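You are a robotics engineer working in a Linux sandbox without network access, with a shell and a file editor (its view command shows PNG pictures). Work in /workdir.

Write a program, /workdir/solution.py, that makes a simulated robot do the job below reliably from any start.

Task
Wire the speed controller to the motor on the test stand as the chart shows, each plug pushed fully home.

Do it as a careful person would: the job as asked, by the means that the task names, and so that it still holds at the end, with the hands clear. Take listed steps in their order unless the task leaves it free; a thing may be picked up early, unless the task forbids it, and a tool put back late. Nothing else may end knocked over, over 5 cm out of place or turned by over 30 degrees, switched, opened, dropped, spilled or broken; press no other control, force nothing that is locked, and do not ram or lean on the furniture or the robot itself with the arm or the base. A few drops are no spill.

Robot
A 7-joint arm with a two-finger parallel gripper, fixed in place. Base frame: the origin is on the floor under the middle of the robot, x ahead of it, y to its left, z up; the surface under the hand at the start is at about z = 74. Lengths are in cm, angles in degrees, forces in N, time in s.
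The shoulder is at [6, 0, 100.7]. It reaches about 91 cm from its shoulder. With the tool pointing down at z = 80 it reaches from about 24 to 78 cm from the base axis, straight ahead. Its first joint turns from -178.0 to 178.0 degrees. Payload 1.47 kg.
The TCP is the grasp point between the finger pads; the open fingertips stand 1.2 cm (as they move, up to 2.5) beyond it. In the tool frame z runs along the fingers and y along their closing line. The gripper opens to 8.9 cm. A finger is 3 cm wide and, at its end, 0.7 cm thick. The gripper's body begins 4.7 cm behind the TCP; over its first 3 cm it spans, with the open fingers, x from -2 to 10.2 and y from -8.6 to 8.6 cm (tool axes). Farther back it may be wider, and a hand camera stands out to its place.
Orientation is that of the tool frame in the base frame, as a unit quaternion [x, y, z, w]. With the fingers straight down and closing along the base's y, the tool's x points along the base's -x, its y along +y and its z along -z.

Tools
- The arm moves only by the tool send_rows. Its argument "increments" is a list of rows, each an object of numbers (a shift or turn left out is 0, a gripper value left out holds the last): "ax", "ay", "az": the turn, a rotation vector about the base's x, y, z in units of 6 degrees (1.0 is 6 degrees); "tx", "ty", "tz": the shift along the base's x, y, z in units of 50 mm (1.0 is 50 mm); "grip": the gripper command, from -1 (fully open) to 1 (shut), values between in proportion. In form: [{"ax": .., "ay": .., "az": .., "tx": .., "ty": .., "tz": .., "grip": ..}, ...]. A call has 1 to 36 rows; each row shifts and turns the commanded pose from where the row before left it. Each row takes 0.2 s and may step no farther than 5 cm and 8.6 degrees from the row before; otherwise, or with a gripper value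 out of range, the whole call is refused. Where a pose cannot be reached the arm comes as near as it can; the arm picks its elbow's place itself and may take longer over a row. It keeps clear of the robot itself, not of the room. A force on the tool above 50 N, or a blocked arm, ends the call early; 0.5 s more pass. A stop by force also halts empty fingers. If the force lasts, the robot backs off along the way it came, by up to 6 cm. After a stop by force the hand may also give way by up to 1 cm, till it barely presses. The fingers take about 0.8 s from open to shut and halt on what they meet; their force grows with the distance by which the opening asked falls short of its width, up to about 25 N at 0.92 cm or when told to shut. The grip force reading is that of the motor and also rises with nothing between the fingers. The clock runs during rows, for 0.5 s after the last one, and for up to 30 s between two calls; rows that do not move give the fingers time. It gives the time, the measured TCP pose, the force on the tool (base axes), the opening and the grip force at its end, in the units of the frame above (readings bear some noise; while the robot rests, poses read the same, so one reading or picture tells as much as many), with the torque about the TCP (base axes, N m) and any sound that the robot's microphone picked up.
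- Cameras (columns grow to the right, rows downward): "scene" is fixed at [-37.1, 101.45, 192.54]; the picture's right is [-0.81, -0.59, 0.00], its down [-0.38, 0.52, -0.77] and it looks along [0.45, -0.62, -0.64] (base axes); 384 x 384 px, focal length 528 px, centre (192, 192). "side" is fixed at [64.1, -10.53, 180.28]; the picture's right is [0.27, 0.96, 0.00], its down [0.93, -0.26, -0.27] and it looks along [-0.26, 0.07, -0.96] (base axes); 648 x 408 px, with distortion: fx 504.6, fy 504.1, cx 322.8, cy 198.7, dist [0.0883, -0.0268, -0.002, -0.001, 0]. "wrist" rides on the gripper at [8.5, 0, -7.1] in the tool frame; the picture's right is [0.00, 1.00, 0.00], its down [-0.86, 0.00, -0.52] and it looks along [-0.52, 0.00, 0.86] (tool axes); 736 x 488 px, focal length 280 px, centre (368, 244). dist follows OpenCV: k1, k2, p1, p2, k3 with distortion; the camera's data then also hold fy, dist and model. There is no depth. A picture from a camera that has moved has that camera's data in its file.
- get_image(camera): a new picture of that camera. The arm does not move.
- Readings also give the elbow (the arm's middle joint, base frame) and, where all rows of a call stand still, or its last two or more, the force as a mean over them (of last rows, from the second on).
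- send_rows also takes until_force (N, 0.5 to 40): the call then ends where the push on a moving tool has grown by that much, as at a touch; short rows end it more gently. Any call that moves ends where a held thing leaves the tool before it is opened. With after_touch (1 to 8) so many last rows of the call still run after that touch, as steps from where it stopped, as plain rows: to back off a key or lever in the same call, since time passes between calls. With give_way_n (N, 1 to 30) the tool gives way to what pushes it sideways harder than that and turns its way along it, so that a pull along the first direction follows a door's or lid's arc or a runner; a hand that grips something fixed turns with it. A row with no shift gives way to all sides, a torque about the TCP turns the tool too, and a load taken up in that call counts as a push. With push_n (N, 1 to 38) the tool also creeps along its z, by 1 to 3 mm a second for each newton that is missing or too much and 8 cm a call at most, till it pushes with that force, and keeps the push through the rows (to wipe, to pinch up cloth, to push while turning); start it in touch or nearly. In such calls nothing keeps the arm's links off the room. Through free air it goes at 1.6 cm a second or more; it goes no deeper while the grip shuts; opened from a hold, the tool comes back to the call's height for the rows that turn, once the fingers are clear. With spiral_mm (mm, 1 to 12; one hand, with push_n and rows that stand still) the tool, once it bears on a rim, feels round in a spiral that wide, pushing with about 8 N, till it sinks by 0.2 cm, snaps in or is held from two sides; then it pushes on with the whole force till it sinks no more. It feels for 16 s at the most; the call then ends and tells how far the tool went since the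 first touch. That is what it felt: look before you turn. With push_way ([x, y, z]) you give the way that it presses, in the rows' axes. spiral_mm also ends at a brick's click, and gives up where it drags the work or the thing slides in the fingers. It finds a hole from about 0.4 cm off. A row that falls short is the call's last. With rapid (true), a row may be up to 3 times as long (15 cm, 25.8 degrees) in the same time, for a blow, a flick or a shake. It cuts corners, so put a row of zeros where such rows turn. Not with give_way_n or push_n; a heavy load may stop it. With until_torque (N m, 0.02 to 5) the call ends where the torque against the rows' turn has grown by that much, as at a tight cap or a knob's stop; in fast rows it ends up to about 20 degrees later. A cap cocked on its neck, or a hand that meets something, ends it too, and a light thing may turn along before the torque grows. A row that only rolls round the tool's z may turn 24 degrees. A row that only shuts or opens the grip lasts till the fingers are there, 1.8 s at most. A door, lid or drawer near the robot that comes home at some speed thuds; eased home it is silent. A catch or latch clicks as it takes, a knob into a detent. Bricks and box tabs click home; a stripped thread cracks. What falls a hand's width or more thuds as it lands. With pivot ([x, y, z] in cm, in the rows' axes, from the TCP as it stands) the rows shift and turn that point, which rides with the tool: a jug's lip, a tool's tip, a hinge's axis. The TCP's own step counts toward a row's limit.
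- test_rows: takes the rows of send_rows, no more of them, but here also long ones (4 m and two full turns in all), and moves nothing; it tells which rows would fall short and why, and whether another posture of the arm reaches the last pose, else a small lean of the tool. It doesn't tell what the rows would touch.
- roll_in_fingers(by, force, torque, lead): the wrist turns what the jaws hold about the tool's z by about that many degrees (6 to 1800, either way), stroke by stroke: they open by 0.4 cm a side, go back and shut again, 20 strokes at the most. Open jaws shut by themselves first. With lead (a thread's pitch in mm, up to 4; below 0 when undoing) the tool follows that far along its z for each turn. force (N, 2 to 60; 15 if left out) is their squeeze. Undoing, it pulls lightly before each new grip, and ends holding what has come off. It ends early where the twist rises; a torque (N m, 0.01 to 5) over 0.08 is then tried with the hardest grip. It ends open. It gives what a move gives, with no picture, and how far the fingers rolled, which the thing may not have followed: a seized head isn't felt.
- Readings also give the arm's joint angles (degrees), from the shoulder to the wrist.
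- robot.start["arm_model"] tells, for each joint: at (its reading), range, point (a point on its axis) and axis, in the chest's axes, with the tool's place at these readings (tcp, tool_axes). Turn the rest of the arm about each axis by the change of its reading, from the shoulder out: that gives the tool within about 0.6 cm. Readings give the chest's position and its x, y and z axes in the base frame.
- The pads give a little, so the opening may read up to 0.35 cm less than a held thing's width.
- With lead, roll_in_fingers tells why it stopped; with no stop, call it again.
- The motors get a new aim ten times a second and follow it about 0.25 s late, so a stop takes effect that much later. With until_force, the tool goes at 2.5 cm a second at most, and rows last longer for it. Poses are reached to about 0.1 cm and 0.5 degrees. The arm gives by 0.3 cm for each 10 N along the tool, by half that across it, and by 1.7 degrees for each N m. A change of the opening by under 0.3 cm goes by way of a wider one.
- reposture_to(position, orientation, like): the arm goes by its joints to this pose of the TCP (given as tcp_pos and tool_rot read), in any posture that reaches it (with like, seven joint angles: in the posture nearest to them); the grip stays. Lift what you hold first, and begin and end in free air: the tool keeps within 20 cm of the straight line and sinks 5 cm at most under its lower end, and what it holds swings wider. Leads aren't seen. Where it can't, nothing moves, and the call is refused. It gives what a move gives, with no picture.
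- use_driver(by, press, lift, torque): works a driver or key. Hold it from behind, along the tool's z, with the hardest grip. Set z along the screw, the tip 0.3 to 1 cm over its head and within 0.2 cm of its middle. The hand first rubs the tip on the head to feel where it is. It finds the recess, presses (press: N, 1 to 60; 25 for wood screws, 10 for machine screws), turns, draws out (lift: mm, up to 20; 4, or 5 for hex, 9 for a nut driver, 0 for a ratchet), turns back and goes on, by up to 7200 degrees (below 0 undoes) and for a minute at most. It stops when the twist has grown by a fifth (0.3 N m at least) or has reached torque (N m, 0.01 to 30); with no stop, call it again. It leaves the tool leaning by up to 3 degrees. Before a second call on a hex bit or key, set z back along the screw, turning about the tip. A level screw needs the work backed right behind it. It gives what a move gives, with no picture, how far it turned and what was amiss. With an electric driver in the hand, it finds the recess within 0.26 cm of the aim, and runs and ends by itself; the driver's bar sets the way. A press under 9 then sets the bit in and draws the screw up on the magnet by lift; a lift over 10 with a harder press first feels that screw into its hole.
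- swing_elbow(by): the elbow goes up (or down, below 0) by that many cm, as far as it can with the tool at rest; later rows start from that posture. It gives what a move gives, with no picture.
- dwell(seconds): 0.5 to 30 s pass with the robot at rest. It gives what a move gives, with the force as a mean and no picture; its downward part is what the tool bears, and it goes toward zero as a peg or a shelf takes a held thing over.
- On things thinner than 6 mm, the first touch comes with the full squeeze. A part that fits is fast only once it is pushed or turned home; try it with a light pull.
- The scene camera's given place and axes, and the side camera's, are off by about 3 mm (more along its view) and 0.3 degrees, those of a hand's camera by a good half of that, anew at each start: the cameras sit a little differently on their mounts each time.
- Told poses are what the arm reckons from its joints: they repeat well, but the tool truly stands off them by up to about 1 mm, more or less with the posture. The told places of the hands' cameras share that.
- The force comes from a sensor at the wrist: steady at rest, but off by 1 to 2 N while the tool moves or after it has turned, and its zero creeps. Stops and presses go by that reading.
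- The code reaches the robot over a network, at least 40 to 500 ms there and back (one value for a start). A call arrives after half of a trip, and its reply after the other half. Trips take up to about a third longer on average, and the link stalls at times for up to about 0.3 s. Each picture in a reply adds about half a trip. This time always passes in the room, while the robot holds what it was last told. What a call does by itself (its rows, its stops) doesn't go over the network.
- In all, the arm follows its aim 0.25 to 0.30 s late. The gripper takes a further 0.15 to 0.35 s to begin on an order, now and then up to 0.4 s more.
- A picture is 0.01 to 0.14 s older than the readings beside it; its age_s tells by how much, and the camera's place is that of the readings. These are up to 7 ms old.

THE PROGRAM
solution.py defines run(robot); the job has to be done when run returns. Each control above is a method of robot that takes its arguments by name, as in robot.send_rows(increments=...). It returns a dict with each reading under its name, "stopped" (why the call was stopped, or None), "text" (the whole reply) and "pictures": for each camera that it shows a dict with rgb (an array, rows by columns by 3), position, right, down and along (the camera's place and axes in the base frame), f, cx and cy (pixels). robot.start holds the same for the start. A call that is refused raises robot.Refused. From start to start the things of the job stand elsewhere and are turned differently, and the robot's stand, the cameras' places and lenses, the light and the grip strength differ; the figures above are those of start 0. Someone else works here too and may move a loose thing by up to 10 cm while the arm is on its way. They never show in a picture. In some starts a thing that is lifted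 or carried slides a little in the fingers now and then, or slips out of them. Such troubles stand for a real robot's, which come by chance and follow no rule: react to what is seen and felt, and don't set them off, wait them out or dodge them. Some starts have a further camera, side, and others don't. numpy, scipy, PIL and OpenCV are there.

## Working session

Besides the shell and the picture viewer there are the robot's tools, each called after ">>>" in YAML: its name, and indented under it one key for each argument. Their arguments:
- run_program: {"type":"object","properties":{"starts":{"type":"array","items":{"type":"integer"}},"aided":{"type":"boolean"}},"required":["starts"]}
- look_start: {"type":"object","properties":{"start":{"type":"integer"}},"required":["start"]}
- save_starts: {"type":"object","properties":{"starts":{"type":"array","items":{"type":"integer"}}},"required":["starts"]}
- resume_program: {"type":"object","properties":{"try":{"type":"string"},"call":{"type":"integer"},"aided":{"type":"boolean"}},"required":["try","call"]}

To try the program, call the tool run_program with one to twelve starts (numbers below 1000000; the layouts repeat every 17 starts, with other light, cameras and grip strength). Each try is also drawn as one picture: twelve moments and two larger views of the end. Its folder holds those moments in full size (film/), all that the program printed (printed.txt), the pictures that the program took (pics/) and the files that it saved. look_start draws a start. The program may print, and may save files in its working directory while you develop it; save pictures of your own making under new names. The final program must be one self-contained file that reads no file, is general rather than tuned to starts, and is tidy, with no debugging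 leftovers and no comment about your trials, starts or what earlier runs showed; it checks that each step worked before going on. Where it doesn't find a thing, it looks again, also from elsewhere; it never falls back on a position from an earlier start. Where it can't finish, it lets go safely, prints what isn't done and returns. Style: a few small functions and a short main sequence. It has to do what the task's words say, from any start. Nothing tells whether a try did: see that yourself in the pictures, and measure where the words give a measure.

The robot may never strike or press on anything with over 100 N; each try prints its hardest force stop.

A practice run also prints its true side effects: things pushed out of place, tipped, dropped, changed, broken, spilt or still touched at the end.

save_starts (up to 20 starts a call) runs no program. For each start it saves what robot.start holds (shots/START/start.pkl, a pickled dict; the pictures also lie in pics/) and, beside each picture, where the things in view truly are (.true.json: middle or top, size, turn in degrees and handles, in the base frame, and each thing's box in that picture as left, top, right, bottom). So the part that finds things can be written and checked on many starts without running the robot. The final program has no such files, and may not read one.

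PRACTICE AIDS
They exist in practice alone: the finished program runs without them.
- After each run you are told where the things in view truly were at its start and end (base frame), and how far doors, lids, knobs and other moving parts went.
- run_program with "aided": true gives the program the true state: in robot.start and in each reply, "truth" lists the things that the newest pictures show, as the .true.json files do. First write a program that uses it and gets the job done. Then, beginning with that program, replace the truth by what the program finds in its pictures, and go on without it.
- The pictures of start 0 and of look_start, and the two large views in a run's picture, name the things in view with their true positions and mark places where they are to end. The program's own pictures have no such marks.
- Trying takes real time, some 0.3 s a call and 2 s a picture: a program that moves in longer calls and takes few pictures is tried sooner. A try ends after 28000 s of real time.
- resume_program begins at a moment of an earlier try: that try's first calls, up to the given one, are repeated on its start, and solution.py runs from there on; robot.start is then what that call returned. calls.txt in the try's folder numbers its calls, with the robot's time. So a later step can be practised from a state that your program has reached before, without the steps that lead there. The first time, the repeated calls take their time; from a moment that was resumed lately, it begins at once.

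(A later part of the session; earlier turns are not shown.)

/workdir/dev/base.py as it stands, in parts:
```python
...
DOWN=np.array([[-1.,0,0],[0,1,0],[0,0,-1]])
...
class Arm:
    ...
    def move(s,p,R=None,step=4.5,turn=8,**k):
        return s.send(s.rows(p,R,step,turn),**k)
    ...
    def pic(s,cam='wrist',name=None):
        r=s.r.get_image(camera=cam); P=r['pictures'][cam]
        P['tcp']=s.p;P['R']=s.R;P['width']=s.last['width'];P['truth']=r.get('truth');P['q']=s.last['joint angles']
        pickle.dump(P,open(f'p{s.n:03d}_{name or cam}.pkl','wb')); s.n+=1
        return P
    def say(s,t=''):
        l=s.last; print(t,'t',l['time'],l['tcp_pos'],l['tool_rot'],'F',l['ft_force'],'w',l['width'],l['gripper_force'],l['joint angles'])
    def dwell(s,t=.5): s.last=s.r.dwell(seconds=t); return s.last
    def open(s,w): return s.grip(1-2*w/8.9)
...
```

View /workdir/v/m.png

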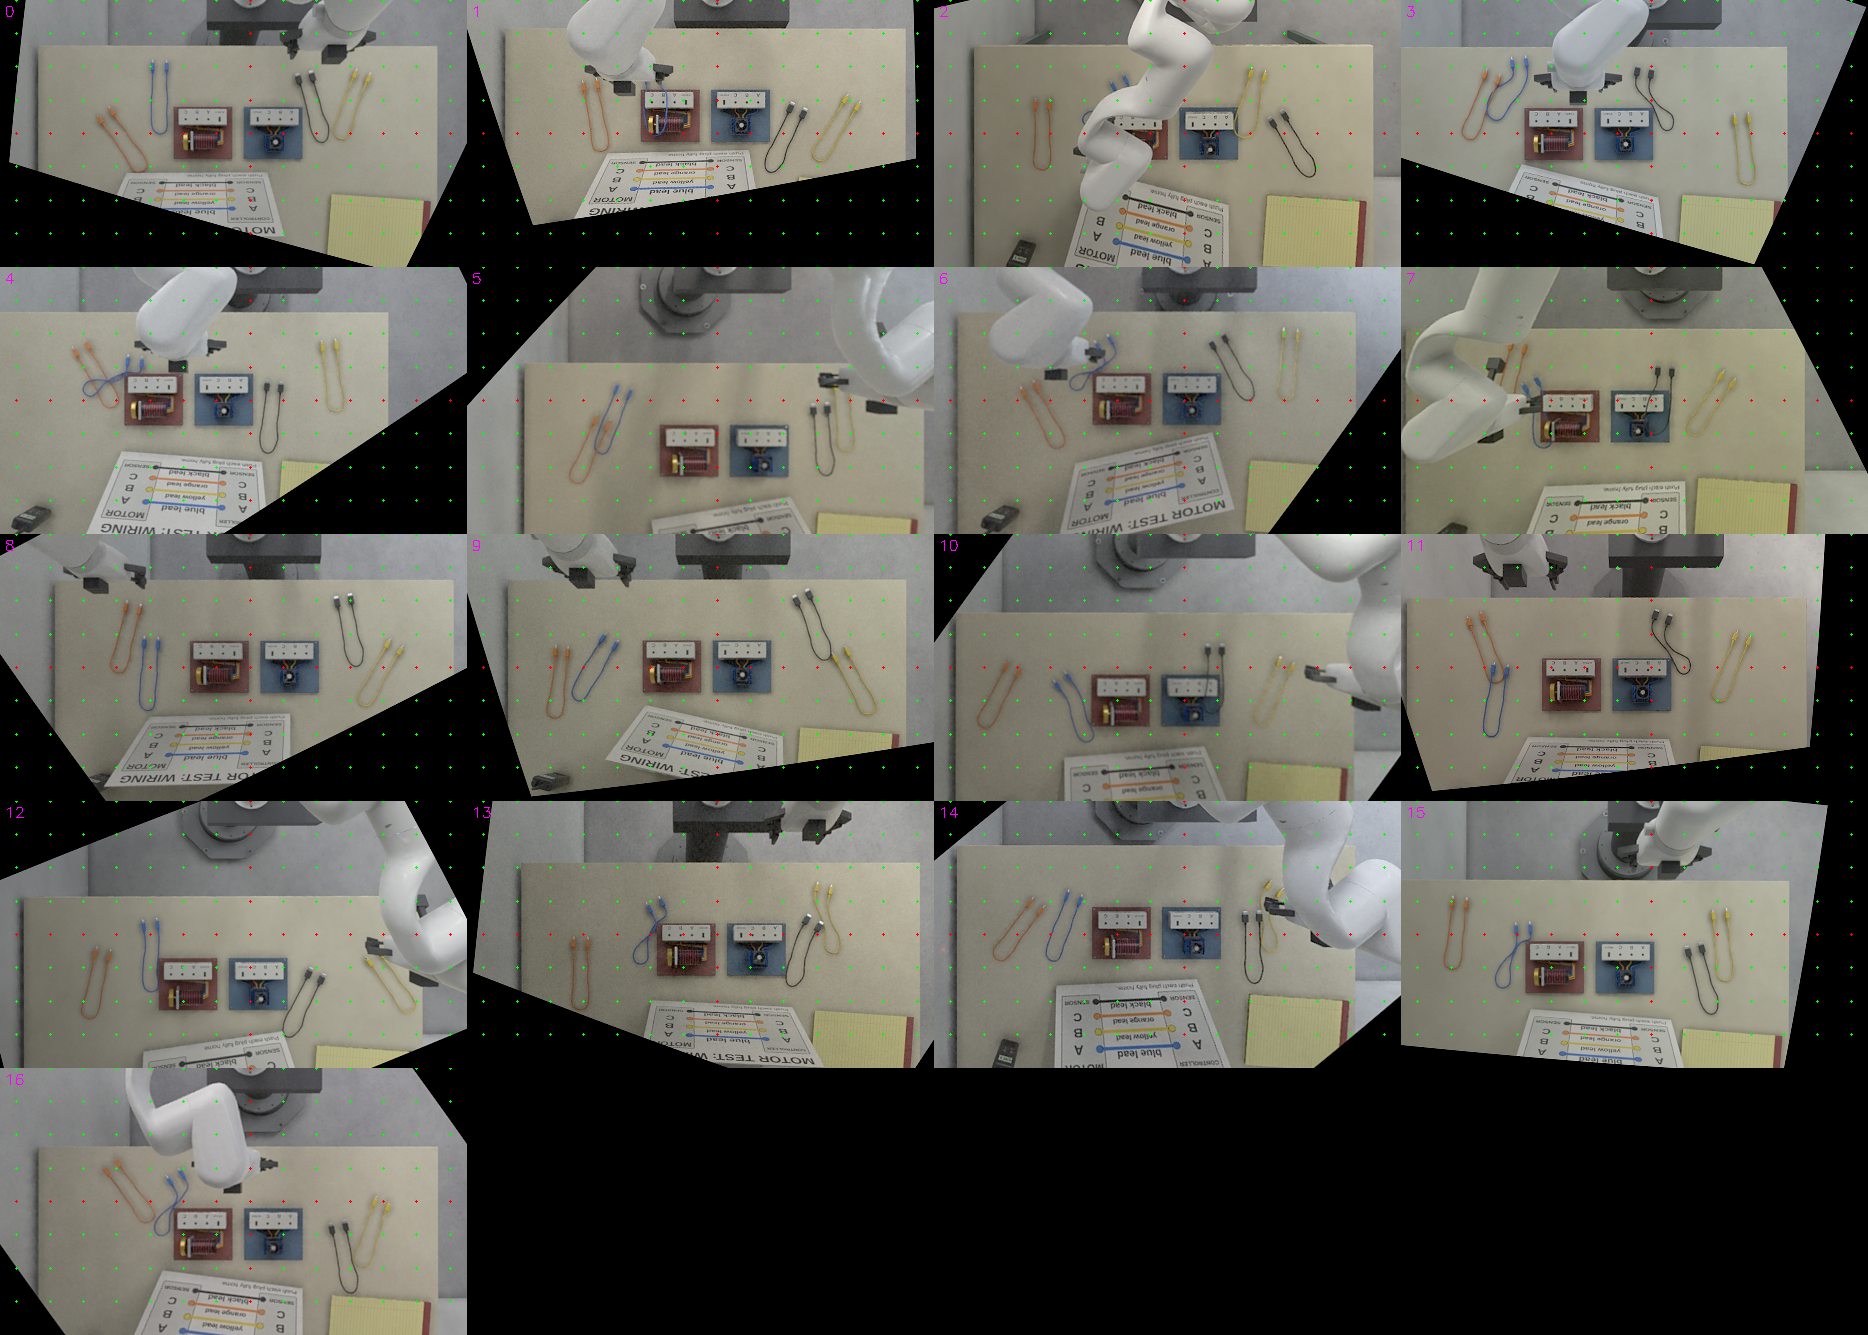

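```bash
cd /workdir; cat > dev/kin.py <<'E'
import numpy as np,pickle
from scipy.spatial.transform import Rotation as Rot
from scipy.optimize import least_squares
import cv2
M=pickle.load(open('/workdir/shots/0/start.pkl','rb'))['arm_model']
pt=np.array(M['point'])+[0,0,100.7];ax=np.array(M['axis']);at=np.array(M['at']);rg=np.array(M['range'])
tcp=np.array(M['tcp'])+[0,0,100.7];T=np.array(M['tool_axes']).T
def fk(q):
    R=np.eye(3);t=np.zeros(3);ps=[];as_=[]
    for i in range(7):
        ps.append(R@pt[i]+t);as_.append(R@ax[i])
        r=cv2.Rodrigues(ax[i]*np.radians(q[i]-at[i]))[0]; t=t+R@(pt[i]-r@pt[i]);R=R@r
    return R@tcp+t,R@T,np.array(ps),np.array(as_)
def ori(psi,tilt):
    return Rot.from_euler('ZY',[psi,-tilt],degrees=True).as_matrix()@np.diag([1.,-1,-1])
def ik(p,R,q):
    q=np.array(q,float)
    for it in range(80):
        a,A,ps,xs=fk(q); e=np.r_[p-a,20*cv2.Rodrigues(R@A.T)[0].ravel()]
        J=np.r_[np.cross(xs,a-ps).T,20*xs.T]
        Ji=J.T@np.linalg.inv(J@J.T+1*np.eye(6))
        g=np.exp(-(q-rg[:,0])/15)-np.exp(-(rg[:,1]-q)/15)
        dq=np.degrees(Ji@e)+(np.eye(7)-Ji@J)@g*(25 if it<72 else 0)
        q=np.clip(q+dq/max(1,abs(dq).max()/20),rg[:,0],rg[:,1])
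    return q,np.linalg.norm(e),np.minimum(q-rg[:,0],rg[:,1]-q).min()
def seed(p,psi):
    b=np.degrees(np.arctan2(p[1],p[0]-6)); return np.array([b,-10,0,110,0,70,np.clip(b-psi,-170,170)])
if __name__=='__main__':
  np.set_printoptions(precision=0,suppress=True,linewidth=150)
  print(fk([47.4, -88.9, -100.6, 158.8, -118.9, 52.8, -146.4])[:2])
  for psi in (180,165):
   for x in (34,39,44,50,59):
    for y in (-28,-18,-8,2,12,22):
        p=np.array([x,y,81.]); q,e,m=ik(p,ori(psi,-35),[47.4, -88.9, -100.6, 158.8, -118.9, 52.8, -146.4]); print(psi,x,y,q,round(e,2),round(m),fk(q)[2][3])
  for psi in (0,45,90,135,180,215):
    print('psi',psi)
    for x in (27,33,40,47,54,61):
        print(x,[ (lambda q,e,m: round(m) if e<.1 else -1)(*ik(np.array([x,y,76.7]),ori(psi,55),seed([x-20*np.cos(np.radians(psi)),y-20*np.sin(np.radians(psi))],psi))) for y in range(-55,50,10)])
E
python3 dev/kin.py
```

```text
(array([ 44., -12.,  80.]), array([[-1., -0.,  1.],
       [-0.,  1.,  0.],
       [-1.,  0., -1.]]))
180 34 -28 [  23.  -79.  -99.  152.  -88.   42. -175.] 4.51 0 [-19. -16. 105.]
180 34 -18 [  38.  -27. -104.  154. -133.   -8. -117.] 0.0 27 [ -2. -13. 126.]
180 34 -8 [  27.  -31.  -78.  167. -140.    3.  -95.] 0.0 14 [ -4. -11. 126.]
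180 34 2 [  20.  -25.  -34.  172. -141.    7.  -56.] 0.0 9 [ -1.  -6. 129.]
180 34 12 [  67.  -32.  -51.  174. -108.   33.  -67.] 0.0 7 [  5. -13. 127.]
180 34 22 [ 121.  -42.  -77.  162. -101.   61.  -58.] 0.0 19 [ 20. -13. 123.]
180 39 -28 [  37.  -70. -101.  146.  -88.   32. -175.] 1.28 0 [-13. -21. 110.]
180 39 -18 [  54.  -29. -110.  149. -126.   -5. -116.] 0.0 32 [  1. -15. 126.]
180 39 -8 [  47.  -31.  -88.  161. -133.    8.  -96.] 0.0 20 [ -0. -15. 126.]
180 39 2 [  53.  -25.  -67.  165. -129.   15.  -72.] 0.0 16 [  3. -11. 128.]
180 39 12 [  86.  -33.  -73.  165. -112.   38.  -70.] 0.0 16 [ 10. -15. 126.]
180 39 22 [ 124.  -44.  -85.  156. -105.   60.  -64.] 0.0 25 [ 22. -14. 122.]
180 44 -28 [  50.  -64. -104.  140.  -88.   27. -171.] 0.0 4 [ -7. -24. 112.]
180 44 -18 [  67.  -31. -115.  144. -115.   -1. -121.] 0.0 37 [  4. -17. 125.]
180 44 -8 [  64.  -36.  -97.  154. -123.   14. -103.] 0.0 27 [  3. -18. 124.]
180 44 2 [  75.  -34.  -87.  159. -121.   25.  -85.] 0.0 22 [  7. -17. 125.]
180 44 12 [  99.  -40.  -87.  157. -113.   43.  -76.] 0.0 24 [ 14. -17. 123.]
180 44 22 [ 127.  -48.  -92.  149. -108.   60.  -70.] 0.0 32 [ 23. -14. 120.]
180 50 -28 [  64.  -63. -107.  131.  -88.   26. -165.] 0.0 10 [ -1. -26. 113.]
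180 50 -18 [  76.  -40. -116.  138. -103.    8. -132.] 0.0 43 [  6. -21. 122.]
180 50 -8 [  78.  -43. -104.  145. -115.   21. -110.] 0.0 36 [  7. -22. 121.]
180 50 2 [  90.  -44.  -98.  149. -117.   33.  -94.] 0.0 32 [ 11. -21. 121.]
180 50 12 [ 109.  -47.  -96.  147. -113.   46.  -83.] 0.0 34 [ 18. -19. 120.]
180 50 22 [ 131.  -53.  -98.  139. -110.   60.  -77.] 0.0 42 [ 26. -15. 118.]
180 59 -28 [  81.  -67. -109.  116.  -87.   30. -163.] 0.0 12 [  7. -28. 111.]
180 59 -18 [  90.  -52. -115.  124.  -95.   20. -138.] 0.0 37 [ 11. -25. 117.]
180 59 -8 [  96.  -52. -110.  130. -107.   27. -118.] 0.0 51 [ 13. -23. 118.]
180 59 2 [ 106.  -52. -106.  132. -111.   37. -103.] 0.0 49 [ 18. -22. 117.]
180 59 12 [ 121.  -55. -104.  130. -111.   48.  -93.] 0.0 51 [ 23. -19. 116.]
180 59 22 [ 137.  -61. -103.  123. -110.   59.  -88.] 0.0 38 [ 29. -14. 114.]
165 34 -28 [  46.  -28. -117.  145. -122.   -7. -119.] 0.0 36 [ -2. -15. 126.]
165 34 -18 [  28.  -31.  -90.  160. -134.    5. -101.] 0.0 21 [ -5. -12. 126.]
165 34 -8 [  13.  -26.  -52.  170. -141.    8.  -67.] 0.0 11 [ -3.  -6. 129.]
165 34 2 [  17.  -28.  -23.  177. -113.   16.  -63.] 0.0 4 [ -2.  -5. 129.]
165 34 12 [ 92. -44. -64. 172. -98.  60. -58.] 0.0 9 [ 11. -18. 124.]
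165 34 22 [134. -45. -81. 157. -93.  74. -46.] 0.0 24 [ 24. -11. 122.]
165 39 -28 [  55.  -31. -117.  143. -112.   -1. -124.] 0.0 38 [  0. -17. 124.]
165 39 -18 [  44.  -34.  -96.  155. -126.   11. -102.] 0.0 26 [ -2. -15. 125.]
165 39 -8 [  41.  -26.  -74.  164. -129.   16.  -76.] 0.0 17 [  1. -12. 128.]
165 39 2 [  57.  -29.  -63.  169. -113.   31.  -69.] 0.0 12 [  3. -13. 127.]
165 39 12 [  99.  -42.  -76.  164. -103.   59.  -61.] 0.0 17 [ 14. -18. 123.]
165 39 22 [134. -48. -87. 151. -98.  74. -52.] 0.0 30 [ 25. -12. 121.]
165 44 -28 [  61.  -39. -115.  139. -105.    9. -129.] 0.0 42 [  0. -20. 122.]
165 44 -18 [  58.  -40. -101.  150. -119.   19. -106.] 0.0 31 [ -0. -19. 123.]
165 44 -8 [  63.  -35.  -89.  157. -121.   27.  -86.] 0.0 24 [  3. -17. 125.]
165 44 2 [  79.  -37.  -82.  160. -113.   40.  -74.] 0.0 21 [  8. -18. 125.]
165 44 12 [ 107.  -44.  -86.  155. -106.   59.  -65.] 0.0 26 [ 17. -18. 122.]
165 44 22 [ 135.  -51.  -92.  145. -101.   73.  -58.] 0.0 36 [ 26. -12. 119.]
165 50 -28 [  71.  -47. -114.  131. -101.   17. -130.] 0.0 45 [  3. -23. 119.]
165 50 -18 [  72.  -46. -105.  141. -113.   26. -109.] 0.0 40 [  4. -23. 120.]
165 50 -8 [  79.  -45.  -98.  148. -116.   35.  -93.] 0.0 33 [  7. -22. 121.]
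165 50 2 [  94.  -45.  -94.  149. -112.   47.  -80.] 0.0 32 [ 13. -20. 121.]
165 50 12 [ 115.  -49.  -94.  145. -108.   60.  -71.] 0.0 36 [ 20. -18. 120.]
165 50 22 [ 138.  -56.  -97.  136. -105.   73.  -65.] 0.0 37 [ 28. -13. 117.]
165 59 -28 [  87.  -56. -116.  117.  -97.   26. -132.] 0.0 43 [  9. -26. 115.]
165 59 -18 [  90.  -53. -110.  126. -107.   32. -113.] 0.0 55 [ 11. -25. 117.]
165 59 -8 [  97.  -52. -106.  131. -111.   41.  -99.] 0.0 50 [ 14. -23. 117.]
165 59 2 [ 110.  -53. -103.  132. -110.   50.  -88.] 0.0 49 [ 19. -21. 117.]
165 59 12 [ 126.  -56. -102.  129. -108.   61.  -80.] 0.0 49 [ 25. -17. 116.]
165 59 22 [ 143.  -63. -101.  120. -108.   73.  -75.] 0.0 32 [ 30. -12. 113.]
psi 0
27 [40, 28, 17, 9, 2, -1, -1, 2, 9, 17, 28]
33 [42, 29, 19, 13, 3, -1, -1, 3, 13, 19, 29]
40 [45, 31, 23, 22, 10, 9, 9, 10, 22, 23, 31]
47 [50, 35, 28, 29, 21, 17, 17, 21, 29, 28, 35]
54 [57, 40, 32, 33, 28, 27, 27, 28, 33, 32, 40]
61 [52, 48, 36, 37, 29, 39, 39, 29, 37, 36, 48]
psi 45
27 [44, 40, 35, 28, 13, 4, 4, -1, 2, 16, 31]
33 [41, 41, 36, 28, 14, 6, 2, 1, 7, 21, 25]
40 [-1, 43, 37, 28, 17, 11, 12, 10, 19, 29, 43]
47 [-1, 47, 40, 31, 22, 17, 20, 26, 29, 37, 47]
54 [-1, 51, 44, 36, 28, 23, 24, 33, 30, 48, 54]
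61 [-1, 26, 50, 43, 35, 29, 29, 33, 37, 55, 61]
psi 90
27 [-1, 30, 39, 40, 39, 28, 7, 5, 8, 24, 33]
33 [-1, -1, 39, 41, 39, 33, 14, 10, 12, 22, 30]
40 [-1, -1, 39, 41, 39, 33, 22, 16, 17, 23, 30]
47 [-1, -1, 39, 41, 39, 35, 29, 24, 24, 28, 33]
54 [-1, -1, -1, 41, 41, 38, 35, 32, 32, 36, 42]
61 [-1, -1, -1, -1, 44, 42, 41, 40, 42, 46, 54]
psi 135
27 [-1, -1, 23, 33, 39, 43, 36, 32, 23, 24, 30]
33 [-1, -1, 22, 33, 39, 42, 42, 37, 31, 31, 36]
40 [-1, -1, 8, 32, 39, 42, 41, 39, 36, 37, 41]
47 [-1, -1, -1, 26, 37, 40, 41, 40, 40, 41, 46]
54 [-1, -1, -1, -1, 30, 38, 40, 41, 42, 46, 47]
61 [-1, -1, -1, -1, -1, -1, 38, 42, 42, -1, -1]
psi 180
27 [-1, -1, -1, 15, 27, 36, 41, 43, 42, 41, 41]
33 [-1, -1, -1, 14, 26, 34, 39, 42, 42, 41, 41]
40 [-1, -1, -1, 9, 22, 31, 37, 39, 40, 39, 28]
47 [-1, -1, -1, -1, 16, 26, 32, 35, 36, -1, -1]
54 [-1, -1, -1, -1, -1, 11, 20, -1, -1, -1, -1]
61 [-1, -1, -1, -1, -1, -1, -1, -1, -1, -1, -1]
psi 215
27 [-1, -1, -1, -1, 14, 27, 34, 38, 39, 38, 33]
33 [-1, -1, -1, -1, 10, 23, 30, 34, 35, 34, -1]
40 [-1, -1, -1, -1, 5, 16, 24, 28, 29, 21, -1]
47 [-1, -1, -1, -1, -1, 8, 15, 19, 14, -1, -1]
54 [-1, -1, -1, -1, -1, -1, -1, -1, -1, -1, -1]
61 [-1, -1, -1, -1, -1, -1, -1, -1, -1, -1, -1]
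```

```bash
cd /workdir; df -h . | tail -1; cat > dev/e3.py <<'E'
def ori(psi,tilt):
    return Rot.from_euler('ZY',[psi,-tilt],degrees=True).as_matrix()@np.diag([1.,-1,-1])
def run(robot):
    a=Arm(robot); sg=1 if a.last['joint angles'][6]<0 else -1
    def look(t,dist,psi,tilt,name):
        R=ori(psi,tilt); al=R@np.array([-.5175,0,.8557]); p=np.array(t)-dist*al-R@np.array([8.5,0,-7])
        a.move(p,R); a.dwell(); a.say(name); return a.pic(name=name)
    a.move([38,-6,108],DOWN); a.dwell(); P=a.pic(name='over')
    g=np.mgrid[20:80:.2,-70:60:.2]; pts=np.dstack([g[0],g[1],g[0]*0+74.3]); d=pts-P['position']; z=d@P['along']
    im=cv2.remap(P['rgb'],(P['cx']-.5+P['f']*(d@P['right'])/z).astype('f4'),(P['cy']-.5+P['f']*(d@P['down'])/z).astype('f4'),1).astype(float)
    r,gg,b=im.transpose(2,0,1); m=((r>1.4*gg)&(r>1.3*b)&(b>.7*gg)).astype('u1'); m=cv2.morphologyEx(m,cv2.MORPH_OPEN,np.ones((2,2)))
    n,l,st,_=cv2.connectedComponentsWithStats(cv2.morphologyEx(m,cv2.MORPH_CLOSE,np.ones((25,25)))); k=1+st[1:,4].argmax()
    xs=20+.2*st[k,1]+4.1; yc=-70+.2*(st[k,0]+st[k,2]/2)+10.5; print('stand',xs,yc)
    plugs=[t for t in robot.start['truth'] if 'plug' in t['name']]
    a.move([xs-2,yc,108],ori(180,-35)); a.dwell(); a.say(); a.pic(name='chart')
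    a.open(2.6)
    for dy,psi,tilt in ((-4,180,-20),(4,180,15),(0,120,0),(0,60,0),(0,120,0)):
        look([xs,yc+dy,77],24,psi*sg,tilt,'cal')
    a.move([xs-8,yc,100],ori(170*sg,0))
    for t in sorted(plugs[::2],key=lambda t:-sg*t['centre'][1]):
        c=np.array(t['centre'])
        if c[1]*sg<-10:
            a.move([38,0,100],ori(90*sg,0)); a.move(a.p,ori(0,0)); sg=-sg; a.move(a.p,ori(150*sg,0))
        psi=sg*150+np.degrees(np.arctan2(c[1],c[0]-6))
        look(c,32,psi,10,'far')
        look(c,20,psi,-5,'near')
        look(c,20,psi,25,'near')
        a.move(a.p+[0,0,10])
E
cat dev/base.py dev/e3.py > solution.py
```

```text
/dev/vda        252G  1.5G   80G   2% /
```

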